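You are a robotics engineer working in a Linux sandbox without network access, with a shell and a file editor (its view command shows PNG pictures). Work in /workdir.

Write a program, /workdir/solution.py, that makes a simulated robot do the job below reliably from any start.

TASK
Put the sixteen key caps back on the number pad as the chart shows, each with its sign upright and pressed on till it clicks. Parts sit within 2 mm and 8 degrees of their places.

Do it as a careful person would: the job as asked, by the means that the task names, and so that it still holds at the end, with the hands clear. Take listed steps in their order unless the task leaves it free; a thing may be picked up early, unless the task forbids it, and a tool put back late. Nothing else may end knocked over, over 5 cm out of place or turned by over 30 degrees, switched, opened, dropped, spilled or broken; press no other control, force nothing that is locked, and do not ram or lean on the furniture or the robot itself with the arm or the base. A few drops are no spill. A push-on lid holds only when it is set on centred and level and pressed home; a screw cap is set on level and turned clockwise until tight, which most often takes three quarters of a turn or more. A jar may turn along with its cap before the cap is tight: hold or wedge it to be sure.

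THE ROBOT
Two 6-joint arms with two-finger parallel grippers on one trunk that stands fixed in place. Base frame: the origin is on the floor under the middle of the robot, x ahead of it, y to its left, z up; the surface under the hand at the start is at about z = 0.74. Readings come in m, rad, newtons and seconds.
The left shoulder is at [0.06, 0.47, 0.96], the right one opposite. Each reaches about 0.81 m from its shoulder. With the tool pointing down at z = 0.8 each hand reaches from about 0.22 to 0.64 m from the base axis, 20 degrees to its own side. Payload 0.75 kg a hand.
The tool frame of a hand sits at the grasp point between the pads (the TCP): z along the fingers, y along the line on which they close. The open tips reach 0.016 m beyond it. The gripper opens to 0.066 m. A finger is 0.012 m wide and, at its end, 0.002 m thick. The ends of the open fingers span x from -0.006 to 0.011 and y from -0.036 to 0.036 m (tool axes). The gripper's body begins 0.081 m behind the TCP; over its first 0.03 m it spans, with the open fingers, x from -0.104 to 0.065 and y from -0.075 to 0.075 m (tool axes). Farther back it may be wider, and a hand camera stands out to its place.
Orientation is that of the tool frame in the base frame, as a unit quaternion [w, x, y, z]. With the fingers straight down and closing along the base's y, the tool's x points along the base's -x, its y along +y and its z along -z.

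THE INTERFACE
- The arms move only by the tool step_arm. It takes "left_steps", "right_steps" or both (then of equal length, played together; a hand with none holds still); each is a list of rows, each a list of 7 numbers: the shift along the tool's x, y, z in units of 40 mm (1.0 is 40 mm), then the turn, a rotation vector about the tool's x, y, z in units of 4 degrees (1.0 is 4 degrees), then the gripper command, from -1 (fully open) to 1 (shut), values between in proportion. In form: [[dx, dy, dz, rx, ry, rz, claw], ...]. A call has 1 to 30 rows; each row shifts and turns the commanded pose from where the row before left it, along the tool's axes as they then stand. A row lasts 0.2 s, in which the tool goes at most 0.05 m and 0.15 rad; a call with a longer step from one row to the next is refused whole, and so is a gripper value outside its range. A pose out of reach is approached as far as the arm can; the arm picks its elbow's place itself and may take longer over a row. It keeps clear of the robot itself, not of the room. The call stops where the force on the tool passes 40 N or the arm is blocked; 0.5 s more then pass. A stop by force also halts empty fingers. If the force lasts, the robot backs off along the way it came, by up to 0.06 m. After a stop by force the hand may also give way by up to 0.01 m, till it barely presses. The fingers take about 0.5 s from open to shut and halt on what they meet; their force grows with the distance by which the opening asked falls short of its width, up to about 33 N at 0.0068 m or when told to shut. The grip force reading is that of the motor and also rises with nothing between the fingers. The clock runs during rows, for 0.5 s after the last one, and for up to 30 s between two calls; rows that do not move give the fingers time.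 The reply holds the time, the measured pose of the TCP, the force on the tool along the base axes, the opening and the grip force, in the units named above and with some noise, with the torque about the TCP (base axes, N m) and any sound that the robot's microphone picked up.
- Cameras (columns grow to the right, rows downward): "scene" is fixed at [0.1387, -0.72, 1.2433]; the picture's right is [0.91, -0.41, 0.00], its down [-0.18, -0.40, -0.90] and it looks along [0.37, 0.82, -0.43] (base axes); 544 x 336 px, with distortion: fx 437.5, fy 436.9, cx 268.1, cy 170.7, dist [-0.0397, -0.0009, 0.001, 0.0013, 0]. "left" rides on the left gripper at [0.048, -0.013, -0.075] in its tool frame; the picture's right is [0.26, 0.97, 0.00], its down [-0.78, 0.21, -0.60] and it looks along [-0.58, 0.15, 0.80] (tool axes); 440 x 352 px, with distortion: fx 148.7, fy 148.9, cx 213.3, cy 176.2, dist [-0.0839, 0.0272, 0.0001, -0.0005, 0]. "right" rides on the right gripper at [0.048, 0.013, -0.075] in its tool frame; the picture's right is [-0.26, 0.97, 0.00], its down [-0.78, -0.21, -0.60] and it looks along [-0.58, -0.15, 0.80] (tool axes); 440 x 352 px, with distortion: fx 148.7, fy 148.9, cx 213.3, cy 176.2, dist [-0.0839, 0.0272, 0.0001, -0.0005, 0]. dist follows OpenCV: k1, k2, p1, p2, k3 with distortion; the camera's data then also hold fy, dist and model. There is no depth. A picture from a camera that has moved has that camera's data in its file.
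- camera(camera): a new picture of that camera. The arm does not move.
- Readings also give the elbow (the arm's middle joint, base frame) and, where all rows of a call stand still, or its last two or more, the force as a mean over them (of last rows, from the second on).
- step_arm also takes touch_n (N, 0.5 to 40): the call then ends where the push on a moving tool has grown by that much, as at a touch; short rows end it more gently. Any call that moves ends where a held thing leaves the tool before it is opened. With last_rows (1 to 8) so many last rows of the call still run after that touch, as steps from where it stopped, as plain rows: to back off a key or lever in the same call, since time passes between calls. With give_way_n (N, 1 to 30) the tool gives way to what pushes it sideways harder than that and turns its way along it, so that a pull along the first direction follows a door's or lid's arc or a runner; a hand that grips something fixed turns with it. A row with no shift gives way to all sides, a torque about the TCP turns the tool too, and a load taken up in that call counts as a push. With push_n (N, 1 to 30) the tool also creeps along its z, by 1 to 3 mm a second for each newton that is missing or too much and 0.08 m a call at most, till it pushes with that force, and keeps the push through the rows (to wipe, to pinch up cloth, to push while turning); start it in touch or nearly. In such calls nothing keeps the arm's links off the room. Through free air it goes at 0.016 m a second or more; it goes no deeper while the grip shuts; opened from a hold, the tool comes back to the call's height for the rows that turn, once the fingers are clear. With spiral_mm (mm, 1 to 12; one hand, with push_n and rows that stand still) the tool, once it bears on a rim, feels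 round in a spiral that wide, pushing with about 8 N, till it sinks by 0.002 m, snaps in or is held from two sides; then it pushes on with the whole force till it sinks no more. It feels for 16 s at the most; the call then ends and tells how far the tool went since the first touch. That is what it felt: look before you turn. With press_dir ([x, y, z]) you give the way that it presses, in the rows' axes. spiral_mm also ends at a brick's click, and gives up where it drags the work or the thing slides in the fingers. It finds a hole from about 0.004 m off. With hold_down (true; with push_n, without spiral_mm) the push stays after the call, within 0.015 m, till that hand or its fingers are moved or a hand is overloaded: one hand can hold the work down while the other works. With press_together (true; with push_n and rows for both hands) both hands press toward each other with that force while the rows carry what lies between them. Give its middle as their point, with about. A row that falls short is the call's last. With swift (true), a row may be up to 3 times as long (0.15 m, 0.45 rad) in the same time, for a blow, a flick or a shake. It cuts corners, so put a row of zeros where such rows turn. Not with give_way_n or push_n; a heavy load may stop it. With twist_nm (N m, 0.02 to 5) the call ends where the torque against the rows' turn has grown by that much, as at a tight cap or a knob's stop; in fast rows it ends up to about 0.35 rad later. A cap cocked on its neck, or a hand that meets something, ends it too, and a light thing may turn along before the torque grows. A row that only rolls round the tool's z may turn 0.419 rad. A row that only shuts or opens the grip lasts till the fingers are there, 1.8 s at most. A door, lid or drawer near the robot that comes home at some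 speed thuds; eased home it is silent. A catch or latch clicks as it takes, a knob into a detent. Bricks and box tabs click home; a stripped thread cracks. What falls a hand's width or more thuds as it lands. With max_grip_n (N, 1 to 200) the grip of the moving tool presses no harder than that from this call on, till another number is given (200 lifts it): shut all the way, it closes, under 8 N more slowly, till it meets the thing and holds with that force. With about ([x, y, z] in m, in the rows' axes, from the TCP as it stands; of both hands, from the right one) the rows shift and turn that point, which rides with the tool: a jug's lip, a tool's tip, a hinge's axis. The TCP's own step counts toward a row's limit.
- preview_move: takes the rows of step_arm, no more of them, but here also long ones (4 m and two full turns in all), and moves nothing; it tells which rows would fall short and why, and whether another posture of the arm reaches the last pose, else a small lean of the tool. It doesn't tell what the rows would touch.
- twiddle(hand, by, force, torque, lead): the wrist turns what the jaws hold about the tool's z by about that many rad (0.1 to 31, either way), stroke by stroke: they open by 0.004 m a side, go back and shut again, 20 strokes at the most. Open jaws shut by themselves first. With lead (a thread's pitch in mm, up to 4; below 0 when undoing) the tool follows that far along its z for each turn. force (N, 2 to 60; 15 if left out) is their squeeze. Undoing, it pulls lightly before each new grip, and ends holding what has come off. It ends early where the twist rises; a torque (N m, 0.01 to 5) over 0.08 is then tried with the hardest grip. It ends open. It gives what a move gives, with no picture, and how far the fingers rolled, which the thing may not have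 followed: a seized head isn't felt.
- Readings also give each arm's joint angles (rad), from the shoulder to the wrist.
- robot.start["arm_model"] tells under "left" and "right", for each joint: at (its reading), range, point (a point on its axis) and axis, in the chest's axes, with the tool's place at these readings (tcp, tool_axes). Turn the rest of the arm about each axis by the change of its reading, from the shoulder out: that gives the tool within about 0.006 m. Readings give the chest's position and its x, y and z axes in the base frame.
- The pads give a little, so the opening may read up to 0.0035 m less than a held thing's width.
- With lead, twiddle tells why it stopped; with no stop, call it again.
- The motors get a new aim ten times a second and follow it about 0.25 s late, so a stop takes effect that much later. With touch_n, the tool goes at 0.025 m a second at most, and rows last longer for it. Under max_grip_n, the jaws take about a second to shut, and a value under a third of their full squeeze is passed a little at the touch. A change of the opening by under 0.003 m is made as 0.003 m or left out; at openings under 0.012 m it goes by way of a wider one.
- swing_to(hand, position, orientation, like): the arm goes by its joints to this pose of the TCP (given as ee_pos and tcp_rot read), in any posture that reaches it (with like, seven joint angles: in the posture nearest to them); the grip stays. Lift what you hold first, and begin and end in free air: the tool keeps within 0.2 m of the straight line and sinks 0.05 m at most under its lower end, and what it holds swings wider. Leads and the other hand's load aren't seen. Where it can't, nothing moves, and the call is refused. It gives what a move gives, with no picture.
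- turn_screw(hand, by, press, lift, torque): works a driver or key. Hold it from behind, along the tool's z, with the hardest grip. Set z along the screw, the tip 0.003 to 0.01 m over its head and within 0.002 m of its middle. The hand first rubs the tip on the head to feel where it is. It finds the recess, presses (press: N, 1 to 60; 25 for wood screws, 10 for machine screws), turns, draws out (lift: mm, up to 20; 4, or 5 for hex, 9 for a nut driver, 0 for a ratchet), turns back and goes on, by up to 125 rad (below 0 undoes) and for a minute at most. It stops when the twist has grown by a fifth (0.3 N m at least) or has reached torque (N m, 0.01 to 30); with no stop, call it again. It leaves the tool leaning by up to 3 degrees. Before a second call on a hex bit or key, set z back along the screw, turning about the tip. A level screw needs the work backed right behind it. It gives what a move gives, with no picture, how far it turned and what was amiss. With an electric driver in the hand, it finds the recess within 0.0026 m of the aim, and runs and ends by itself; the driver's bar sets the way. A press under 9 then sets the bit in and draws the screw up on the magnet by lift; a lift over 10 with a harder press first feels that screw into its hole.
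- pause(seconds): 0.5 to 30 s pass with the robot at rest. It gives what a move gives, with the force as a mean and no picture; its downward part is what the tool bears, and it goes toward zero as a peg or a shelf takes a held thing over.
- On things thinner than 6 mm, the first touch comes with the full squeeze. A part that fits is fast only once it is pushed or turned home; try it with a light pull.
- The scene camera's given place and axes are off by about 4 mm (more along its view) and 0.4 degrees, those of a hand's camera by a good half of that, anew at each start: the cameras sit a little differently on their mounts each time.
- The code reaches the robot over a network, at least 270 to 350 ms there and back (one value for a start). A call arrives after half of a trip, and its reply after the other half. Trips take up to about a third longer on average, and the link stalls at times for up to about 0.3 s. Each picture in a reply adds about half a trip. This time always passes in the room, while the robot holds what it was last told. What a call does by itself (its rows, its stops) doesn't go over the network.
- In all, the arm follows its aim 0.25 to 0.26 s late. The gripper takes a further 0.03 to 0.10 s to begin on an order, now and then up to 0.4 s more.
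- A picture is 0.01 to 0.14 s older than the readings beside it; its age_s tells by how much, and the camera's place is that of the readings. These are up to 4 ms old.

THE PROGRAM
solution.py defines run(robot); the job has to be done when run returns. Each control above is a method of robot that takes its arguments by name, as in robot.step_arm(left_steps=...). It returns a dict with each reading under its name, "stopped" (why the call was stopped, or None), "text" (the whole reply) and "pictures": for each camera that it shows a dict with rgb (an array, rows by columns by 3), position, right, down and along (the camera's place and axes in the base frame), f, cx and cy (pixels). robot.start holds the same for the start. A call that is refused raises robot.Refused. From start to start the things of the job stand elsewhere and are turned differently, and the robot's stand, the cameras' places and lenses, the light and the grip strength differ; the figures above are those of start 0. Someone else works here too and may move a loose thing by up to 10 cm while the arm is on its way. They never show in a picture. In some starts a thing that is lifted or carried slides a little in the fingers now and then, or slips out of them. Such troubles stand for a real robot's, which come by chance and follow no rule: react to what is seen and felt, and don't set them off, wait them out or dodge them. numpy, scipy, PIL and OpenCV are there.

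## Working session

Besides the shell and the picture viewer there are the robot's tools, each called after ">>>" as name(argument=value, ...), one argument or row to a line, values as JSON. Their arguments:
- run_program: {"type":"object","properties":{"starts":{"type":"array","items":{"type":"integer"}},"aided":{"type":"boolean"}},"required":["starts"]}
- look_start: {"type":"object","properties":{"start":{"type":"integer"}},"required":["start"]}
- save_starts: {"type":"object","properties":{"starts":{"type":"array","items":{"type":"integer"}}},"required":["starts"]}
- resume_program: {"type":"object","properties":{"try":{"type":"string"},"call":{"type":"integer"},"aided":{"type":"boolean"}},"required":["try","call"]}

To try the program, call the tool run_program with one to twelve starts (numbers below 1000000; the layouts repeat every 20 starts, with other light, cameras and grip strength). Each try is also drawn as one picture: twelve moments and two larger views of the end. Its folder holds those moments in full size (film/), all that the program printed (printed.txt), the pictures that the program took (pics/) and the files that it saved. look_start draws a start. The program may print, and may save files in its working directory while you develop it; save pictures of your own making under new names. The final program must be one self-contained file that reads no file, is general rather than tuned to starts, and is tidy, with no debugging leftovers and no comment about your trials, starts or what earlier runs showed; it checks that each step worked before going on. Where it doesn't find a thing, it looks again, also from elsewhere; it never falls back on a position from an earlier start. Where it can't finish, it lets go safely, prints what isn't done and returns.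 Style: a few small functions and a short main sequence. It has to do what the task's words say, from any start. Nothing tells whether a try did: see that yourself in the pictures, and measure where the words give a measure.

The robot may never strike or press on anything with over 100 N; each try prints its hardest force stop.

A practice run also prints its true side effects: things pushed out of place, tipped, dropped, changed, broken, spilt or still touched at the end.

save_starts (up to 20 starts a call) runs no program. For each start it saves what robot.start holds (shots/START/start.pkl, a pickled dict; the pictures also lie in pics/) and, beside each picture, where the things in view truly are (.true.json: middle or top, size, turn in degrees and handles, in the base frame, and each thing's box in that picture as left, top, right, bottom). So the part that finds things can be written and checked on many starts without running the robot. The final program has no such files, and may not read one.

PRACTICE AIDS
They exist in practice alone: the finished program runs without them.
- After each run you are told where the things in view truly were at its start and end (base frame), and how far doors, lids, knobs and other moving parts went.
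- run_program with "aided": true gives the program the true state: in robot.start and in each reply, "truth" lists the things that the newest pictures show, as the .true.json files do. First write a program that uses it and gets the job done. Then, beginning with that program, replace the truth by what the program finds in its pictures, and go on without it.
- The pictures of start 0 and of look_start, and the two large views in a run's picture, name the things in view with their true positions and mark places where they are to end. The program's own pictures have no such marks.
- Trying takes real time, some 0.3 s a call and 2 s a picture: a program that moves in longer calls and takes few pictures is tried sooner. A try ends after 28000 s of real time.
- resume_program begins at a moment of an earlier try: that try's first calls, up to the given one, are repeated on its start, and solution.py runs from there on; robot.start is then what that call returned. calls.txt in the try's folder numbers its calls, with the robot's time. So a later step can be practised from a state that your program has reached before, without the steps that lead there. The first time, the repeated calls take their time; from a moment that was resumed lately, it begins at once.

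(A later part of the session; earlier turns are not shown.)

>>> run_program(
  starts=[3,4,5,6,7,8],
  aided=true,
)

```text
start 3: the program ran to its end; ended at 4197 s after 1555 calls; force stops 0; side effects: none; picture: runs/026_start3/film.png
truly, at the start (base frame, m): key cap middle [0.582, 0.093, 0.753], turned -94.0 degrees; key cap middle [0.52, -0.192, 0.753], turned -85.0 degrees; key cap middle [0.452, 0.038, 0.753], turned -77.0 degrees; key cap middle [0.455, 0.092, 0.753], turned -85.0 degrees; key cap middle [0.454, -0.246, 0.753], turned -81.0 degrees; key cap middle [0.522, 0.143, 0.753], turned -85.0 degrees; key cap middle [0.521, 0.042, 0.753], turned -93.0 degrees; key cap middle [0.587, -0.191, 0.753], turned -100.0 degrees; key cap middle [0.452, 0.145, 0.753], turned -79.0 degrees; key cap middle [0.517, -0.247, 0.753], turned -94.0 degrees; key cap middle [0.457, -0.194, 0.753], turned -86.0 degrees; key cap middle [0.523, -0.142, 0.753], turned -79.0 degrees; key cap middle [0.453, -0.141, 0.753], turned -80.0 degrees; key cap middle [0.517, 0.096, 0.753], turned -90.0 degrees; key cap middle [0.584, 0.043, 0.753], turned -91.0 degrees; key cap middle [0.586, -0.142, 0.753], turned -96.0 degrees
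truly, at the end (base frame, m): key cap middle [0.558, -0.039, 0.773], turned -90.0 degrees; key cap middle [0.558, -0.058, 0.773], turned -91.0 degrees; key cap middle [0.558, -0.078, 0.773], turned -90.0 degrees; key cap middle [0.53, -0.078, 0.773], turned -90.0 degrees; key cap middle [0.539, -0.02, 0.773], turned -90.0 degrees; key cap middle [0.539, -0.039, 0.773], turned -91.0 degrees; key cap middle [0.539, -0.058, 0.773], turned -90.0 degrees; key cap middle [0.52, -0.02, 0.773], turned -89.0 degrees; key cap middle [0.52, -0.039, 0.773], turned -90.0 degrees; key cap middle [0.52, -0.058, 0.773], turned -89.0 degrees; key cap middle [0.501, -0.02, 0.773], turned -89.0 degrees; key cap middle [0.501, -0.039, 0.773], turned -90.0 degrees; key cap middle [0.501, -0.059, 0.773], turned -89.0 degrees; key cap middle [0.482, -0.03, 0.773], turned -90.0 degrees; key cap middle [0.482, -0.059, 0.773], turned -89.0 degrees; key cap middle [0.492, -0.078, 0.773], turned 91.0 degrees
Key /: dropped on purpose
Key *: dropped on purpose
Key 9: dropped on purpose
Key 5: dropped on purpose
Key 0: dropped on purpose
Key Del: dropped on purpose
Key Enter: dropped on purpose
Key Enter: no grip is free and in reach
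Key Enter: no grip is free and in reach
Key Enter: no grip is free and in reach
Key Enter: no grip is free and in reach
Key Enter: no grip is free and in reach
Key Enter: no grip is free and in reach
Key Enter: no grip is free and in reach
Not done: 
real 5700 cpu 1478

start 4: the program ran to its end; ended at 4174 s after 1610 calls; force stops 0; side effects: none; picture: runs/026_start4/film.png
truly, at the start (base frame, m): key cap middle [0.582, 0.093, 0.753], turned -94.0 degrees; key cap middle [0.52, -0.192, 0.753], turned -85.0 degrees; key cap middle [0.452, 0.038, 0.753], turned -77.0 degrees; key cap middle [0.455, 0.092, 0.753], turned -85.0 degrees; key cap middle [0.454, -0.247, 0.753], turned -81.0 degrees; key cap middle [0.522, 0.143, 0.753], turned -85.0 degrees; key cap middle [0.521, 0.042, 0.753], turned -93.0 degrees; key cap middle [0.587, -0.191, 0.753], turned -100.0 degrees; key cap middle [0.452, 0.145, 0.753], turned -79.0 degrees; key cap middle [0.517, -0.247, 0.753], turned -94.0 degrees; key cap middle [0.457, -0.194, 0.753], turned -86.0 degrees; key cap middle [0.523, -0.142, 0.753], turned -79.0 degrees; key cap middle [0.453, -0.141, 0.753], turned -80.0 degrees; key cap middle [0.518, 0.096, 0.753], turned -90.0 degrees; key cap middle [0.584, 0.043, 0.753], turned -91.0 degrees; key cap middle [0.586, -0.142, 0.753], turned -96.0 degrees
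truly, at the end (base frame, m): key cap middle [0.559, -0.039, 0.773], turned -89.0 degrees; key cap middle [0.559, -0.058, 0.773], turned -90.0 degrees; key cap middle [0.559, -0.077, 0.773], turned -89.0 degrees; key cap middle [0.53, -0.077, 0.773], turned -90.0 degrees; key cap middle [0.54, -0.02, 0.773], turned -89.0 degrees; key cap middle [0.54, -0.039, 0.773], turned -89.0 degrees; key cap middle [0.54, -0.058, 0.773], turned -89.0 degrees; key cap middle [0.521, -0.02, 0.773], turned -89.0 degrees; key cap middle [0.521, -0.039, 0.773], turned -90.0 degrees; key cap middle [0.521, -0.058, 0.773], turned -89.0 degrees; key cap middle [0.502, -0.02, 0.773], turned -89.0 degrees; key cap middle [0.502, -0.039, 0.773], turned -89.0 degrees; key cap middle [0.502, -0.058, 0.773], turned -90.0 degrees; key cap middle [0.483, -0.03, 0.773], turned -90.0 degrees; key cap middle [0.483, -0.058, 0.773], turned -90.0 degrees; key cap middle [0.492, -0.077, 0.773], turned -90.0 degrees
Key -: dropped on purpose
Key -: its cap is nowhere to be seen
Key -: its cap is nowhere to be seen
Key -: its cap is nowhere to be seen
Key -: its cap is nowhere to be seen
Key -: its cap is nowhere to be seen
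Key 8: dropped on purpose
Key 5: dropped on purpose
Key 6: dropped on purpose
Key 3: dropped on purpose
Key 3: the fingers do not hold the cap
Not done: 
real 5846 cpu 1537

start 5: the program ran to its end; ended at 2703 s after 1185 calls; force stops 0; side effects: none; picture: runs/026_start5/film.png
truly, at the start (base frame, m): key cap middle [0.582, 0.093, 0.753], turned -94.0 degrees; key cap middle [0.52, -0.192, 0.753], turned -85.0 degrees; key cap middle [0.452, 0.038, 0.753], turned -77.0 degrees; key cap middle [0.455, 0.092, 0.753], turned -85.0 degrees; key cap middle [0.454, -0.246, 0.753], turned -81.0 degrees; key cap middle [0.522, 0.143, 0.753], turned -85.0 degrees; key cap middle [0.521, 0.042, 0.753], turned -93.0 degrees; key cap middle [0.587, -0.191, 0.753], turned -100.0 degrees; key cap middle [0.452, 0.145, 0.753], turned -79.0 degrees; key cap middle [0.517, -0.247, 0.753], turned -94.0 degrees; key cap middle [0.457, -0.194, 0.753], turned -86.0 degrees; key cap middle [0.523, -0.142, 0.753], turned -79.0 degrees; key cap middle [0.453, -0.141, 0.753], turned -80.0 degrees; key cap middle [0.517, 0.096, 0.753], turned -90.0 degrees; key cap middle [0.584, 0.043, 0.753], turned -91.0 degrees; key cap middle [0.586, -0.142, 0.753], turned -96.0 degrees
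truly, at the end (base frame, m): key cap middle [0.559, -0.038, 0.773], turned -89.0 degrees; key cap middle [0.559, -0.058, 0.773], turned -91.0 degrees; key cap middle [0.559, -0.077, 0.773], turned -90.0 degrees; key cap middle [0.531, -0.077, 0.773], turned -90.0 degrees; key cap middle [0.54, -0.019, 0.773], turned -90.0 degrees; key cap middle [0.54, -0.038, 0.773], turned -91.0 degrees; key cap middle [0.54, -0.057, 0.773], turned -90.0 degrees; key cap middle [0.521, -0.019, 0.773], turned -90.0 degrees; key cap middle [0.521, -0.038, 0.773], turned -90.0 degrees; key cap middle [0.521, -0.057, 0.773], turned -89.0 degrees; key cap middle [0.502, -0.019, 0.773], turned -90.0 degrees; key cap middle [0.502, -0.038, 0.773], turned -90.0 degrees; key cap middle [0.502, -0.057, 0.773], turned -90.0 degrees; key cap middle [0.483, -0.029, 0.773], turned -91.0 degrees; key cap middle [0.483, -0.057, 0.773], turned -90.0 degrees; key cap middle [0.493, -0.076, 0.773], turned -90.0 degrees
Key /: dropped on purpose
Key *: dropped on purpose
Key -: the cap does not click onto its stem
Key -: dropped on purpose
Key 9: dropped on purpose
Key 9: the fingers do not hold the cap
Key 4: dropped on purpose
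Key 5: dropped on purpose
Key +: dropped on purpose
Key 1: dropped on purpose
Key 2: dropped on purpose
Key 0: dropped on purpose
Key Enter: dropped on purpose
Not done: 
real 3714 cpu 754

start 6: the program ran to its end; ended at 9358 s after 4081 calls; force stops 0; side effects: none; picture: runs/026_start6/film.png
truly, at the start (base frame, m): key cap middle [0.582, 0.093, 0.753], turned -94.0 degrees; key cap middle [0.52, -0.192, 0.753], turned -85.0 degrees; key cap middle [0.452, 0.038, 0.753], turned -77.0 degrees; key cap middle [0.455, 0.092, 0.753], turned -85.0 degrees; key cap middle [0.454, -0.247, 0.753], turned -81.0 degrees; key cap middle [0.522, 0.143, 0.753], turned -85.0 degrees; key cap middle [0.521, 0.042, 0.753], turned -93.0 degrees; key cap middle [0.587, -0.191, 0.753], turned -100.0 degrees; key cap middle [0.452, 0.145, 0.753], turned -79.0 degrees; key cap middle [0.517, -0.247, 0.753], turned -94.0 degrees; key cap middle [0.457, -0.194, 0.753], turned -86.0 degrees; key cap middle [0.523, -0.142, 0.753], turned -79.0 degrees; key cap middle [0.453, -0.141, 0.753], turned -80.0 degrees; key cap middle [0.518, 0.096, 0.753], turned -90.0 degrees; key cap middle [0.584, 0.043, 0.753], turned -91.0 degrees; key cap middle [0.586, -0.142, 0.753], turned -96.0 degrees
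truly, at the end (base frame, m): key cap middle [0.495, -0.025, 0.773], turned 134.0 degrees; key cap middle [0.56, -0.055, 0.773], turned -90.0 degrees; key cap middle [0.56, -0.074, 0.773], turned -90.0 degrees; key cap middle [0.531, -0.074, 0.773], turned -91.0 degrees; key cap middle [0.541, -0.017, 0.773], turned -90.0 degrees; key cap middle [0.541, -0.036, 0.773], turned -90.0 degrees; key cap middle [0.541, -0.055, 0.773], turned -90.0 degrees; key cap middle [0.522, -0.017, 0.773], turned -90.0 degrees; key cap middle [0.522, -0.036, 0.773], turned -90.0 degrees; key cap middle [0.522, -0.055, 0.773], turned -90.0 degrees; key cap middle [0.434, -0.018, 0.753], turned -91.0 degrees; key cap middle [0.436, -0.065, 0.753], turned -89.0 degrees; key cap middle [0.503, -0.055, 0.773], turned -90.0 degrees; key cap middle [0.44, 0.032, 0.753], turned -90.0 degrees; key cap middle [0.483, -0.055, 0.773], turned -90.0 degrees; key cap middle [0.493, -0.074, 0.773], turned -90.0 degrees
Key /: dropped on purpose
Key /: its cap is nowhere to be seen
Key /: its cap is nowhere to be seen
Key /: its cap is nowhere to be seen
Key /: its cap is nowhere to be seen
Key /: its cap is nowhere to be seen
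Key /: its cap is nowhere to be seen
Key /: its cap is nowhere to be seen
Key /: its cap is nowhere to be seen
Key /: its cap is nowhere to be seen
Key /: its cap is nowhere to be seen
Key /: its cap is nowhere to be seen
Key /: its cap is nowhere to be seen
Key *: dropped on purpose
Key 8: dropped on purpose
Key 9: dropped on purpose
Key 9: the cap has shifted in the fingers
Key 4: dropped on purpose
Key 5: dropped on purpose
Key 6: dropped on purpose
Key 1: dropped on purpose
Key 1: the cap has shifted in the fingers
Key 1: the cap does not come down on its stem
Key 1: the cap has shifted in the fingers
Key 1: the cap has shifted in the fingers
Key 1: its cap is not found standing on the mat
Key 1: the cap has shifted in the fingers
Key 2: dropped on purpose
Key 2: the cap does not come down on its stem
Key 2: the cap does not come down on its stem
Key 2: the cap does not come down on its stem
Key 2: the cap does not come down on its stem
Key 2: the cap does not come down on its stem
Key 2: the cap does not come down on its stem
Key 2: the cap does not come down on its stem
Key 2: the cap does not come down on its stem
Key 2: the cap does not come down on its stem
Key 2: the cap does not come down on its stem
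Key 2: the cap does not come down on its stem
Key 2: the cap does not come down on its stem
Key 3: the cap does not click onto its stem
Key 3: stopped in row 3 (left hand): the held thing left the tool; the commanded pose is now the measured one
Key 3: the fingers do not hold the cap
Key 3: the fingers do not hold the cap
Key 3: stopped in row 3 (left hand): the held thing left the tool; the commanded pose is now the measured one
Key 0: the cap has shifted in the fingers
Key 0: dropped on purpose
Key 0: the cap has shifted in the fingers
Key 0: the cap has shifted in the fingers
Key 0: the cap has shifted in the fingers
Key 0: the cap has shifted in the fingers
Key 0: the cap has shifted in the fingers
Key 0: the cap has shifted in the fingers
Key 0: the cap has shifted in the fingers
Key 0: the cap has shifted in the fingers
Key 0: the cap has shifted in the fingers
Key 0: the cap has shifted in the fingers
Not done: / 1 2 0
real 13270 cpu 3081

start 7: the program ran to its end; ended at 2103 s after 899 calls; force stops 0; side effects: none; picture: runs/026_start7/film.png
truly, at the start (base frame, m): key cap middle [0.582, 0.093, 0.753], turned -94.0 degrees; key cap middle [0.52, -0.192, 0.753], turned -85.0 degrees; key cap middle [0.452, 0.038, 0.753], turned -77.0 degrees; key cap middle [0.455, 0.092, 0.753], turned -85.0 degrees; key cap middle [0.454, -0.246, 0.753], turned -81.0 degrees; key cap middle [0.522, 0.143, 0.753], turned -85.0 degrees; key cap middle [0.521, 0.042, 0.753], turned -93.0 degrees; key cap middle [0.587, -0.191, 0.753], turned -100.0 degrees; key cap middle [0.452, 0.145, 0.753], turned -79.0 degrees; key cap middle [0.517, -0.247, 0.753], turned -94.0 degrees; key cap middle [0.457, -0.194, 0.753], turned -86.0 degrees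; key cap middle [0.523, -0.142, 0.753], turned -79.0 degrees; key cap middle [0.453, -0.141, 0.753], turned -80.0 degrees; key cap middle [0.517, 0.096, 0.753], turned -90.0 degrees; key cap middle [0.584, 0.043, 0.753], turned -91.0 degrees; key cap middle [0.586, -0.142, 0.753], turned -96.0 degrees
truly, at the end (base frame, m): key cap middle [0.558, -0.039, 0.773], turned -90.0 degrees; key cap middle [0.558, -0.058, 0.773], turned -90.0 degrees; key cap middle [0.558, -0.077, 0.773], turned -91.0 degrees; key cap middle [0.53, -0.077, 0.773], turned -90.0 degrees; key cap middle [0.539, -0.02, 0.773], turned -90.0 degrees; key cap middle [0.539, -0.039, 0.773], turned -90.0 degrees; key cap middle [0.539, -0.058, 0.773], turned -90.0 degrees; key cap middle [0.52, -0.02, 0.773], turned -90.0 degrees; key cap middle [0.52, -0.039, 0.773], turned -89.0 degrees; key cap middle [0.52, -0.058, 0.773], turned -90.0 degrees; key cap middle [0.501, -0.02, 0.773], turned -90.0 degrees; key cap middle [0.501, -0.039, 0.773], turned -90.0 degrees; key cap middle [0.501, -0.058, 0.773], turned -89.0 degrees; key cap middle [0.482, -0.03, 0.773], turned 91.0 degrees; key cap middle [0.482, -0.058, 0.773], turned -90.0 degrees; key cap middle [0.491, -0.077, 0.773], turned -90.0 degrees
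Key -: dropped on purpose
Key -: stopped in row 3 (left hand): the held thing left the tool; the commanded pose is now the measured one
Key 8: dropped on purpose
Key 5: dropped on purpose
Key 1: dropped on purpose
Key 2: dropped on purpose
Key 2: the cap does not click onto its stem
Key 3: dropped on purpose
Key 0: dropped on purpose
Key Enter: dropped on purpose
Not done: 
real 2888 cpu 509

start 8: the program ran to its end; ended at 1322 s after 620 calls; force stops 0; side effects: none; picture: runs/026_start8/film.png
truly, at the start (base frame, m): key cap middle [0.582, 0.093, 0.753], turned -94.0 degrees; key cap middle [0.52, -0.192, 0.753], turned -85.0 degrees; key cap middle [0.452, 0.038, 0.753], turned -77.0 degrees; key cap middle [0.455, 0.092, 0.753], turned -85.0 degrees; key cap middle [0.454, -0.247, 0.753], turned -81.0 degrees; key cap middle [0.522, 0.143, 0.753], turned -85.0 degrees; key cap middle [0.521, 0.042, 0.753], turned -93.0 degrees; key cap middle [0.587, -0.191, 0.753], turned -100.0 degrees; key cap middle [0.452, 0.145, 0.753], turned -79.0 degrees; key cap middle [0.517, -0.247, 0.753], turned -94.0 degrees; key cap middle [0.457, -0.194, 0.753], turned -86.0 degrees; key cap middle [0.523, -0.142, 0.753], turned -79.0 degrees; key cap middle [0.453, -0.141, 0.753], turned -80.0 degrees; key cap middle [0.518, 0.096, 0.753], turned -90.0 degrees; key cap middle [0.584, 0.043, 0.753], turned -91.0 degrees; key cap middle [0.586, -0.142, 0.753], turned -96.0 degrees
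truly, at the end (base frame, m): key cap middle [0.559, -0.04, 0.773], turned -90.0 degrees; key cap middle [0.559, -0.059, 0.773], turned -90.0 degrees; key cap middle [0.559, -0.078, 0.773], turned -90.0 degrees; key cap middle [0.53, -0.078, 0.773], turned -90.0 degrees; key cap middle [0.539, -0.021, 0.773], turned -89.0 degrees; key cap middle [0.539, -0.04, 0.773], turned -90.0 degrees; key cap middle [0.539, -0.059, 0.773], turned -90.0 degrees; key cap middle [0.52, -0.021, 0.773], turned -88.0 degrees; key cap middle [0.52, -0.04, 0.773], turned -90.0 degrees; key cap middle [0.52, -0.059, 0.773], turned -90.0 degrees; key cap middle [0.501, -0.021, 0.773], turned -89.0 degrees; key cap middle [0.501, -0.04, 0.773], turned -90.0 degrees; key cap middle [0.501, -0.059, 0.773], turned -89.0 degrees; key cap middle [0.482, -0.031, 0.773], turned -90.0 degrees; key cap middle [0.482, -0.059, 0.773], turned -90.0 degrees; key cap middle [0.492, -0.078, 0.773], turned -90.0 degrees
Key *: dropped on purpose
Key *: the fingers do not hold the cap
Key -: the cap does not click onto its stem
Key -: stopped (right hand): the held thing left the tool; the commanded pose is now the measured one
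Key 7: dropped on purpose
Key 0: dropped on purpose
Not done: 
real 1752 cpu 249
```

```bash
cd /workdir; ls; ls my; cat build.sh; wc -l my/vis.py my/stray.py my/arm.py my/job.py my/spy.py; ls runs | tail -20
```

```text
build.sh
my
pics
runs
shots
solution.py
start0
a.png
arm.py
b.png
base0.py
calib1.py
calib2.py
calib3.py
calib4.pkl
calib4.py
calib5.py
caps.pkl
caps2.pkl
crops.py
dev.py
ex.py
exp1.py
exp2.py
exp3.py
fitdev.py
g.pkl
geo.py
gos.py
heard.py
job.py
kf.py
kin.py
multi.py
o1.txt
o2.txt
old
old2
pads.py
plot.py
presses.py
q.pkl
rep.py
replay.py
s0big.png
scenes0.png
scenes1.png
shots.py
shuttle.py
signs.pkl
slips.py
spy.py
stray.py
sysid.py
t1.py
t10.py
t11.py
t12.py
t13.py
t14.py
t15.py
t16.py
t17.py
t18.py
t19.py
t2.py
t20.py
t21.py
t22.py
t23.py
t24.py
t25.py
t26.py
t27.py
t28.py
t3.py
t4.py
t5.py
t6.py
t7.py
t8.py
t9.py
tilts.py
vis.py
#!/bin/sh
cd /workdir; cat my/vis.py my/stray.py my/arm.py my/job.py my/spy.py > solution.py
[ -n "$1" ] && printf '\n%s\n' "$1" >> solution.py
python -c "import ast;ast.parse(open('/workdir/solution.py').read())"
  365 my/vis.py
  105 my/stray.py
  259 my/arm.py
  488 my/job.py
   82 my/spy.py
 1299 total
015_start19
015_start20
015_start9
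016_start15
017_start15
018_start15
019_start15
020_start15
021_start15
022_start15
023_start18
024_start18
025_start1
025_start2
026_start3
026_start4
026_start5
026_start6
026_start7
026_start8
```

```bash
cd /workdir; cat my/job.py
```

```text
# ---------------------------------------------------------------- the loose caps

class Cap:
    """A cap that stands on the mat: where it was last seen, and the mean of what its sign looked like."""

    def __init__(self, pose, units):
        self.pose, self.units, self.fit = pose, units, 0.0
        self.scores, self.weight = np.zeros((len(SIGNS), 4)), 1e-9

    @property
    def clear(self):
        return self.scores.max() > 0.65

    def follow(self, view):
        """Find the cap near its known place, and read its sign; False if it is not there."""
        pose, self.fit, _ = track(view, [(cap_block(self.units), CAP)], self.pose, (4, 4, 0.3, 0.003, 0.003, 0.15))
        scores = read_sign(view, pose, self.units)
        if self.fit < 0.55 or (abs(pose[:2, 3]) < CASE / 2 + 5).all():
            return False
        if scores is not None and read_socket(view, pose) > max(0.7, scores.max()):
            return False
        self.pose = frame((*pose[:2, 3], CAP_HEIGHT), (0, 0, heading(pose)))
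        if scores is not None:
            weight = scores.max() ** 8 * (100 / norm((pose - view.place)[:3, 3])) ** 4
            self.weight += weight
            self.scores += (scores - self.scores) * weight / self.weight
        return True


class Mat:
    """What is known of the loose caps. For each key, last is the pose its cap was left in; at first, its seat."""

    def __init__(self):
        self.caps, self.last, self.tumbled = [], {key: seat(key) for key in SIGNS}, set()

    def update(self, view):
        """Follow the known caps that are in sight, forget those that are gone, and add new ones."""
        for cap in list(self.caps):
            near = norm((cap.pose - view.place)[:2, 3]) < 130
            if near and view.patch(cap.pose, np.arange(-11, 12, 2))[1].all() and not cap.follow(view):
                note('forget', at=cap.pose[:2, 3], fit=cap.fit)  #dev
                self.caps.remove(cap)
        for pose, units in bright_spots(view):
            cap, rivals = Cap(pose, units), self.around(pose)
            if all(sum(other.units) != sum(units) for other in rivals) and cap.follow(view) and all(cap.fit > other.fit for other in rivals):
                self.forget(pose)
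                self.caps.append(cap)

    def around(self, pose):
        return [cap for cap in self.caps if norm((pose - cap.pose)[:2, 3]) < 14]

    def forget(self, pose):
        self.caps = [cap for cap in self.caps if cap not in self.around(pose)]

    def merits(self, cap, key):
        """How well a cap suits a key in each quarter turn. Between signs that look alike, the way it was left decides."""
        agreement = np.cos(heading(cap.pose) - heading(self.last[key]) + np.arange(4) * np.pi / 2)
        stayed = norm((cap.pose - self.last[key])[:2, 3]) < 14
        return cap.scores[list(SIGNS).index(key)] + (0.012 if key in self.tumbled else 0.05) * (agreement - 1) + 0.1 * stayed

    def upright(self, cap, key):
        return cap.pose @ yawed(90 * self.merits(cap, key).argmax())

    def names(self, keys):
        """Share the keys out among the caps by their signs; an unclear sign counts only when no cap is missing."""
        merits = np.array([[self.merits(cap, key).max() for key in keys] for cap in self.caps]).reshape(len(self.caps), len(keys))
        pairs = zip(*linear_sum_assignment((merits - 0.3).clip(0), maximize=True))
        whole = len(self.caps) == len(keys)
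        return {keys[k]: self.caps[c] for c, k in pairs if merits[c, k] > (0.3 if whole else max(0.7, self.caps[c].scores.max() - 0.06))}


# ---------------------------------------------------------------- grips

SHALLOW, DEEP = 3.4, 5.5  # how far the fingertips reach down a cap's sides, to mount it and to move it on the mat
LEANS = {lean: leaning((0, 0, 0), lean) for lean in range(-40, 37)}
SPOTS = [(-85, y) for y in (25, 0, 50, -25, 75, -50, -75)] + [(x, y) for y in (-90, 90, -130, 130, -170) for x in (-35, 35, -85, 0)]


class Obstacles:
    """The pad and the caps, each part taken as its bounding box."""

    def __init__(self, mounted, caps):
        blocks = [(np.eye(4), corners) for corners, _ in pad_blocks(mounted)] + [(cap.pose, cap_block(cap.units)) for cap in caps]
        poses, corners = map(np.array, zip(*blocks))
        self.inverses, self.lows, self.highs = inv(poses), corners.min(1)[:, None], corners.max(1)[:, None]

    def clearance(self, points):
        local = points @ self.inverses[:, :3, :3].transpose(0, 2, 1) + self.inverses[:, None, :3, 3]
        return norm(np.maximum(self.lows - local, local - self.highs).clip(0), axis=-1).min()

    def room(self, hand, opening):
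        """How far the fingers and the lower edges of the gripper's body stay off everything."""
        fingers = np.array([corners for corners, _ in finger_blocks(opening)]).reshape(2, 2, 4, 3)
        fingers = np.concatenate([fingers, (fingers + np.roll(fingers, 1, axis=2)) / 2], axis=2)
        body = np.linspace([(-104, -75, -81), (65, -75, -81)], [(-104, 75, -81), (65, 75, -81)], 20).reshape(-1, 3)
        points = moved(hand, np.vstack([np.linspace(fingers[:, 0], fingers[:, 1], 12).reshape(-1, 3), body]))
        return min(self.clearance(points), points[:, 2].min() + 3, points[-len(body):, 2].min() - 8)


class Grip:
    """A way to hold a key's cap: by which arm, and with the cap at which pose in the tool frame."""

    def __init__(self, arm, key, cap):
        self.arm, self.key, self.cap, self.body = arm, key, cap, cap_block(UNITS[key])
        self.width = np.ptp(moved(cap, self.body)[:, 1])

    def hand(self, cap):
        return cap @ inv(self.cap)

    def reaches(self, cap):
        return self.arm.reaches(self.hand(cap), raised(self.hand(cap), HIGH))

    def opening(self, cap, obstacles):
        """The widest fair opening at which the fingers round a cap at this pose clear all else, or None."""
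        return next((self.width + spare for spare in (14, 9, 5) if obstacles.room(self.hand(cap), self.width + spare) > spare / 5), None)

    def resting(self, least_lean=-40):
        """The held cap's pose on the mat at the origin, as nearly upright as the hand can lean."""
        corners = np.vstack([self.body, moved(inv(self.cap), finger_blocks(self.width)[0][0])])
        poses = [hand @ self.cap for lean, hand in LEANS.items() if lean >= least_lean]
        pose = min(poses, key=lambda pose: np.arccos(np.clip(pose[2, 2], -1, 1)) + 0.015 * np.ptp(self.body @ pose[2, :3]))
        return frame(turn=(0, 0, -heading(pose))) @ frame((*-middle(pose)[:2], -moved(pose, corners)[:, 2].min())) @ pose

    def free_spot(self, obstacles):
        """A place for the held cap on the mat: with its sign up, or if it must lie on its side, with its top to the arm."""
        spots = [at for at in SPOTS if obstacles.clearance(moved(frame((*at, CAP_HEIGHT)), self.body)) > 10]
        for resting, yaw, at in itertools.product(map(self.resting, (-40, -25, 0, 25)), sorted(range(-180, 180, 20), key=abs), spots):
            spot = yawed(yaw, (*at, 0)) @ resting
            again = leaning((*at, 5), 30, np.degrees(np.arctan2(-spot[1, 2], -spot[0, 2])))
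            if self.opening(spot, obstacles) and self.reaches(spot) and (spot[2, 2] > 0.55 or self.arm.reaches(again)):
                return spot
        raise Trouble('no place on the mat is free and in reach')


def plain_grips(arms, key, cap, obstacles, quarters, leans):
    """Grips for a cap that stands at this pose, the plainest first, each with the pose to aim at and the opening."""
    for quarter, lean, skew, arm in itertools.product(quarters, leans, (0, -8, 8, -16, 16), arms):
        grip, aimed = Grip(arm, key, inv(yawed(90 * quarter) @ leaning((-1, 0, -SHALLOW), lean))), cap @ yawed(skew)
        if abs(skew) <= 16 / max(UNITS[key]) and grip.reaches(aimed) and (opening := grip.opening(up(SHALLOW - CAP_HEIGHT) @ aimed, obstacles)):
            yield grip, aimed, opening


def stray_grip(arms, key, cap, obstacles):
    """The best grip for a cap that lies anyhow, the pose to aim at, and the opening."""
    options, centre = [], middle(cap)
    for axis, lean, roll, skew in itertools.product([*cap[:3, :3].T, *-cap[:3, :3].T], (35, 45, 25, 12), (0, -15, 15, -28, 28), (0, -13, 13)):
        level = frame(centre) @ yawed(np.degrees(np.arctan2(-axis[0], axis[1])) + skew)
        hand = level @ frame(turn=(np.radians(roll), 0, 0)) @ leaning((0, 0, 0), lean)
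        swivel = -np.cross(axis, hand[:3, 1])
        arm = next((arm for arm in arms if norm(swivel) < 0.4 and arm.reaches(hand, raised(hand, HIGH))), None)
        if arm is None:
            continue
        aimed = frame(centre, swivel) @ frame(-centre) @ cap
        merit = 1.5 * Grip(arm, key, inv(hand) @ aimed).resting()[2, 2] - 6 * norm(swivel) - abs(lean - 33) / 30 - abs(roll) / 40
        for ahead, rise, spare in itertools.product((0, -3, 3), (-2, 0, 1.7, 4.5), (14, 9, 5, 2)):
            if rise < 2 or abs(cap[2, 2]) < 0.55:
                grip = Grip(arm, key, inv(frame(level[:3, :3] @ (ahead, 0, rise)) @ hand) @ aimed)
                options.append((merit - abs(ahead) / 8 - rise / 5, spare, grip, aimed))
    best, choice = -np.inf, None
    for merit, spare, grip, aimed in sorted(options, key=lambda option: -option[0]):
        if merit + 1.5 * min(2.5, spare / 2) + spare / 14 > best:
            merit += 1.5 * min(2.5, spare / 2, obstacles.room(grip.hand(aimed), grip.width + spare)) + spare / 14
            if merit > best and obstacles.room(grip.hand(aimed), grip.width + spare) > 0:
                best, choice = merit, (grip, aimed, grip.width + spare)
    if choice is None:
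        raise Trouble('no grip is free and in reach')
    return choice


# ---------------------------------------------------------------- the job

GENTLE, FIRM = 8, 200  # squeeze to carry a cap, whose sides taper, and to press it on; N
ORDER = sorted(SIGNS, key=lambda key: (np.ceil(CHART[key][0]), CHART[key][1]))  # far rows first, each from the left
LOOKOUTS = [(-100, -130), (-35, -140), (-100, 130), (-35, 140), (30, -110), (30, 120), (-140, -40), (-140, 60), (20, 0),
            (-140, -210), (-140, 210), (0, -215), (0, 215), (-190, -130), (-190, 130)]
PATCHES = [(0, 0), (-40, -130), (-40, 130), (-130, 0), (70, -120), (70, 120), (90, 0), (0, -230), (0, 230), (-140, -160), (-140, 160)]


class Job:
    def __init__(self, robot):
        self.arms, self.mat = [Arm(robot, 'right'), Arm(robot, 'left')], Mat()
        self.mounted, self.lost, self.grip = {'Num'}, set(), None

    @property
    def missing(self):
        return [key for key in ORDER if key not in self.mounted]

    def cap_of(self, key):
        return self.mat.names(self.missing).get(key)

    def obstacles(self, own=None):
        return Obstacles(self.mounted, [cap for cap in self.mat.caps if cap is not own])

    def make_room(self, arm):
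        for other in self.arms:
            if other is not arm:
                other.park()

    def prepare(self):
        for arm in self.arms:
            self.make_room(arm)
            arm.calibrate()
        self.survey(self.missing)

    def travel(self, arm, goal, *then, newtons=0):
        """Rise, cross over to above a pose, and go on to any further poses."""
        self.make_room(arm)
        height = HIGH if self.lost else TRAVEL
        arm.go(*[raised(arm.pose, height)] * int(arm.tip[2] < height - 5), raised(goal, height), *then, newtons=newtons)

    def peek(self, x, y, leftward):
        """A picture from above a place, or None if no hand gets there."""
        for arm, lean in itertools.product(self.arms[::-1 if leftward else 1], (30, 20, 35, 10)):
            if arm.reaches(goal := leaning((x, y, HIGH if self.lost else TRAVEL), lean)):
                arm.jaws(60, now=False)
                self.travel(arm, goal)
                return arm.look(self.mounted)
        return None

    def survey(self, keys):
        """Look over the mat from one place after another, till the caps of these keys are found."""
        for x, y in LOOKOUTS:
            if not all(map(self.cap_of, keys)) and (view := self.peek(x, y, y > 50)):
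                self.mat.update(view)
                note('survey', x, y, ' '.join(self.mat.names(self.missing)), len(self.mat.caps))  #dev

    def plan(self, key, cap):
        """A grip that takes the cap to its seat, or else one that takes it to a better place on the mat, and that place."""
        pose, obstacles = self.mat.upright(cap, key), self.obstacles(cap)
        for grip, aimed, opening in plain_grips(self.arms, key, pose, obstacles, [0], (30, 25, 35)):
            if abs(heading(pose)) < 1 and grip.reaches(seat(key)):
                return grip, aimed, opening, None
        for grip, aimed, opening in plain_grips(self.arms, key, pose, obstacles, (0, 1, 3, 2), (30, 25, 35, 20, 12)):
            spot = grip.free_spot(obstacles)
            if abs(heading(spot)) < max(0.4, abs(heading(pose)) - 0.3) or norm((spot - pose)[:2, 3]) > 40:
                return grip, aimed, opening, spot
        raise Trouble('no grip is free and in reach')

    def approach(self, key):
        """Bring a hand over the key's cap till a fresh look shows it there; gives the plan for it."""
        for _ in range(5):
            self.survey([key])
            cap = self.cap_of(key)
            if cap is None:
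                break
            expected = cap.pose  #dev
            grip, aimed, _, _ = self.plan(key, cap)
            hand = grip.hand(aimed)
            grip.arm.jaws(grip.width + 30, now=False)
            self.travel(grip.arm, frame(-14 * hand[:3, 0] * (1, 1, 0)) @ hand)
            self.mat.update(grip.arm.look(self.mounted))
            if self.cap_of(key) is cap and not cap.clear:
                self.mat.last[key] = cap.pose
                break
            if self.cap_of(key) is cap and (plan := self.plan(key, cap))[0].arm is grip.arm:
                note('cap', key, d=deg(gap(cap.pose, expected)), at=deg(twist(self.mat.upright(cap, key))), fit=cap.fit, score=cap.scores[list(SIGNS).index(key)], arm=plan[0].arm.side, spot=None if plan[3] is None else deg(twist(plan[3])))  #dev
                return plan
        self.lost.add(key)
        raise Trouble('its cap is not found standing on the mat')

    def pick(self, grip, aimed, opening, goal, slack):
        """Shut the fingers on a cap with the hand at this goal, and lift it."""
        arm = grip.arm
        self.grip = grip
        for attempt in range(3):
            if attempt:
                arm.jaws(opening)
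            arm.settle(goal, TIP, slack)
            before = arm.tip - moved(goal, TIP)  #dev
            arm.jaws(0, max_grip_n=GENTLE)
            note('shut', opening=arm.opening, before=before, tip=arm.tip - moved(goal, TIP), width=grip.width)  #dev
            if abs(arm.tip - moved(goal, TIP))[2] < slack[2] + 0.4:
                break
        self.mat.forget(aimed)
        grip.cap = frame(*(twist(inv(arm.pose) @ grip.hand(aimed)) * (1, 0, 1, 0, 1, 0)).reshape(2, 3)) @ grip.cap
        self.check_hold(grip)
        arm.go(raised(arm.pose, HIGH if self.lost else TRAVEL))

    def pick_to_mount(self, grip, aimed, opening):
        """Take a cap by its upper rim, measured up from a touch on the mat."""
        arm, goal = grip.arm, grip.hand(aimed)
        arm.jaws(opening, now=False)
        arm.go(up(15) @ goal, up(SHALLOW - CAP_HEIGHT - 1) @ goal, newtons=3)
        arm.touched(0)
        arm.go(up(2.5) @ goal)
        self.pick(grip, aimed, opening, goal, (2, 2.5, 0.8))
        self.see_held(grip)

    def pick_to_move(self, grip, aimed, opening):
        goal = up(SHALLOW - DEEP) @ grip.hand(aimed)
        grip.arm.jaws(opening, now=False)
        grip.arm.go(up(17) @ goal, goal)
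        self.pick(grip, aimed, opening, goal, (3, 3, 2))

    def pick_stray(self, grip, aimed, opening):
        arm, goal = grip.arm, grip.hand(aimed)
        back = np.cross(goal[:3, 1], np.cross((0, 0, 1), goal[:3, 1]))
        arm.jaws(60, now=False)
        self.travel(arm, frame(20 * back) @ goal)
        arm.look(self.mounted)
        arm.jaws(opening, now=False)
        arm.go(frame(12 * back) @ goal)
        arm.settle(frame(12 * back) @ goal, TIP, (0.8, 0.8, 2.5))
        arm.send(arm.correction(goal, TIP))
        self.pick(grip, aimed, opening, goal, (1.5, 1.5, 1.2))

    def check_hold(self, grip):
        if not 0.55 * grip.width < grip.arm.opening < grip.width + 6:
            raise Trouble('the fingers do not hold the cap')

    def see_held(self, grip):
        """Check that the cap is in the fingers, and measure how it sits there."""
        arm = grip.arm
        self.check_hold(grip)
        view = arm.look(self.mounted, moved(grip.cap, grip.body))
        view.hidden[:] = 0
        nearer = finger_blocks(arm.opening)[int(arm.camera[1, 3] < 0)][0]
        view.paint(view.hidden, moved(inv(arm.camera), nearer), 255, 3)
        pose, fit, _ = track(view, [(grip.body, TOP)], arm.pose @ grip.cap, (1.5, 0.15, 0.3, 0.01, 0.05, 0.02), search=2)
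        note('held', d=deg(twist(inv(arm.pose @ grip.cap) @ pose)), fit=fit, opening=arm.opening)  #dev
        if fit < 0.6:
            raise Trouble('the cap has shifted in the fingers')
        grip.cap = inv(arm.pose) @ pose

    def put_down(self, grip, spot):
        arm = grip.arm
        maybe_drop(self, grip, grip.hand(spot))  #dev
        self.travel(arm, grip.hand(spot), up(-0.5) @ grip.hand(spot), newtons=2)
        note('down', at=deg(gap(arm.pose @ grip.cap, spot)), F=arm.force, opening=arm.opening)  #dev
        self.mat.last[grip.key] = spot
        if grip.key not in self.lost:
            self.mat.caps.append(Cap(spot, UNITS[grip.key]))
        self.let_go(arm, 12, (0, 0, 12))

    def let_go(self, arm, wider, away):
        """Open the fingers, draw them away, and look from above."""
        self.grip = None
        arm.jaws(arm.opening + wider)
        clear = frame(away) @ arm.pose
        arm.go(clear, raised(up(5) @ clear, TRAVEL))
        arm.jaws(60)
        view = arm.look(self.mounted)
        self.mat.update(view)
        return view

    def land(self, grip):
        """Lower the held cap onto its stem, again if it comes down beside it."""
        arm, hover = grip.arm, grip.hand(seat(grip.key, STEM + CAP_HEIGHT + 4.5))
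        maybe_drop(self, grip, hover)  #dev
        self.travel(arm, hover, hover)
        arm.jaws(0, max_grip_n=FIRM)
        for _ in range(4):
            self.see_held(grip)
            foot = moved(grip.cap, (0, 0, -CAP_HEIGHT))
            arm.send(arm.correction(grip.hand(seat(grip.key, SEATED + 2)), foot))
            miss = moved(arm.pose, foot) - seat(grip.key, STEM)[:3, 3]
            note('land', grip.key, at=miss + (0, 0, 33.1), F=arm.force)  #dev
            if norm(miss[:2]) < 2 and miss[2] < 2:
                return
            arm.go(up(max(3, miss[2] - 1)) @ hover)
            arm.settle(up(3) @ hover, TIP, (1.5, 1.5, 3))
            arm.go(hover)
        raise Trouble('the cap does not come down on its stem')

    def mount(self, grip):
        """Set the held cap on its stem and press till it clicks."""
        self.land(grip)
        clicked = grip.arm.press(13, 2.5)
        note('pressed', grip.key, at=(grip.arm.pose @ grip.cap)[:3, 3] - seat(grip.key, 0)[:3, 3], F=grip.arm.force, clicked=clicked)  #dev
        if not clicked:
            raise Trouble('the cap does not click onto its stem')
        self.mounted.add(grip.key)
        self.seated(self.let_go(grip.arm, 3.1, (-6 - 9 * UNITS[grip.key][0], 0, 5)), grip.key)

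    def seated(self, view, key):
        """Whether the picture shows the key's cap in its place, with its sign upright."""
        pose, fit, _ = track(view, [(cap_block(UNITS[key]), TOP)], seat(key), (2, 2, 0.3, 0.01, 0.01, 0.1), search=2)
        scores = read_sign(view, pose, UNITS[key])
        note('seated', key, d=deg(gap(pose, seat(key))), fit=fit, score=None if scores is None else scores[list(SIGNS).index(key)])  #dev
        in_place = fit > 0.5 and norm(gap(pose, seat(key)) / (2, 2, 9, 9, 9, 0.14)) < 1
        return in_place and scores is not None and scores[list(SIGNS).index(key), 0] > max(0.6, scores.max() - 0.05)

    def press_home(self, key):
        """Press on a cap that has fallen onto its own stem, with the shut fingertips; True if it clicks."""
        goal = leaning(seat(key, SEATED + 5)[:3, 3], 30)
        arm = next(arm for arm in self.arms if arm.reaches(goal))
        arm.jaws(0, now=False)
        self.travel(arm, goal, goal)
        arm.settle(goal, TIP, (1.5, 1.5, 2))
        arm.go(up(-4) @ goal)
        clicked = arm.press(13, 1)
        arm.go(raised(arm.pose, HIGH))
        note('home', key, clicked=clicked)  #dev
        return clicked

    def examine(self, key, centre, reach):
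        """Look at a place from several sides. Gives the pictures, and the pose of any cap near it that is not accounted for."""
        offsets = ((-55, -45), (5, -20), (5, 20), (-55, 45), (-85, 0), (-45, 0), (-110, -40), (-110, 40))
        views = list(itertools.islice(filter(None, (self.peek(*np.add(centre, offset), centre[1] > 75) for offset in offsets)), 4))
        known = [(moved(cap.pose, cap_block(cap.units)), CAP) for cap in self.mat.caps if cap.clear]
        pose, rating = Fitter(views, pad_blocks(self.mounted) + known, key).search(centre, reach) if views else (None, 0)
        note('examine', key, centre=np.array(centre), at=None if pose is None else middle(pose), tilt=None if pose is None else np.degrees(np.arccos(pose[2, 2])), rating=rating)  #dev
        LOG.append(('examined', key, dict(centre=centre, reach=reach, known=known, mounted=set(self.mounted), n=len(views), pose=pose)))  #dev
        if rating > 12 and reach > 40 and norm(middle(pose)[:2] - centre) > 30:
            return self.examine(key, middle(pose)[:2], 30)
        return views, pose if rating > 20 else None

    def hunt(self, key):
        """Search for a lost cap, first where it was left. Gives pictures and its pose, or None if it stands on the mat."""
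        for count, centre in enumerate([self.mat.last[key][:2, 3]] * 2 + PATCHES):
            if count == 3:
                self.survey([key])
            if (cap := self.cap_of(key)) and cap.clear:
                return None
            views, pose = self.examine(key, centre, 100)
            if pose is None:
                continue
            self.mat.forget(pose)
            cap = Cap(frame((*pose[:2, 3], CAP_HEIGHT), (0, 0, np.arctan2(pose[1, 0], pose[0, 0]))), UNITS[key])
            standing = abs(pose[2, 2]) > 0.9 and middle(pose)[2] < 8 and on_mat(middle(pose), 6)
            if not (standing and sum(cap.follow(view) for view in views) and cap.clear):
                turns = [pose @ yawed(yaw) for yaw in range(0, 360, 90 * max(UNITS[key]))]
                self.mat.last[key] = max(turns, key=lambda turned: np.trace(turned[:3, :3].T @ self.mat.last[key][:3, :3]))
                return views, self.mat.last[key]
            self.mat.caps.append(cap)
        raise Trouble('its cap is nowhere to be seen')

    def rescue(self, key):
        """Bring a lost cap a step nearer to standing on the mat."""
        self.mat.tumbled.add(key)
        found = self.hunt(key)
        if found is None:
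            return self.lost.remove(key)
        views, pose = found
        if norm(gap(pose, seat(key))[:3]) < 4 and any(self.seated(view, key) for view in views) and self.press_home(key):
            self.mounted.add(key)
            return self.lost.remove(key)
        grip, aimed, opening = stray_grip(self.arms, key, pose, self.obstacles())
        spot = grip.free_spot(self.obstacles())
        note('stray', key, arm=grip.arm.side, hand=Rotation.from_matrix((grip.hand(aimed) @ frame(turn=(np.pi, 0, 0)))[:3, :3]).as_euler('ZXY', degrees=True), tip=moved(grip.hand(aimed), TIP), width=grip.width, opening=opening, room=self.obstacles().room(grip.hand(aimed), opening), spot=middle(spot), tilt=np.degrees(np.arccos(spot[2, 2])))  #dev
        self.pick_stray(grip, aimed, opening)
        self.put_down(grip, spot)

    def advance(self, key):
        """Take the key's cap to its seat, or if that cannot be done at once, to a better place."""
        if key in self.lost:
            return self.rescue(key)
        grip, aimed, opening, spot = self.approach(key)
        if spot is None:
            self.pick_to_mount(grip, aimed, opening)
            self.mount(grip)
        else:
            self.pick_to_move(grip, aimed, opening)
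            self.put_down(grip, spot)

    def recover(self):
        """After trouble: lay down a cap that is still held, or note where it got lost, and lift the open hand."""
        grip = self.grip
        if grip is None:
            return
        try:
            grip.arm.jaws(0, max_grip_n=GENTLE)
            self.check_hold(grip)
            self.put_down(grip, grip.free_spot(self.obstacles()))
        except Trouble:
            self.grip, self.mat.last[grip.key] = None, grip.arm.pose @ grip.cap
            self.lost.add(grip.key)
            grip.arm.jaws(grip.width + 4)
            grip.arm.go(raised(up(5) @ grip.arm.pose, HIGH))


def main(robot):
    job = Job(robot)
    job.prepare()
    for key in ORDER:
        for _ in range(14):
            if key in job.missing and key in KEYS:
                try:
                    job.advance(key)
                except Trouble as trouble:
                    print(f'Key {key}: {trouble}')
                    note('TROUBLE', key, str(trouble))  #dev
                    job.recover()
    for arm in job.arms:
        arm.park()
    print('Not done:', ' '.join(job.missing))
```

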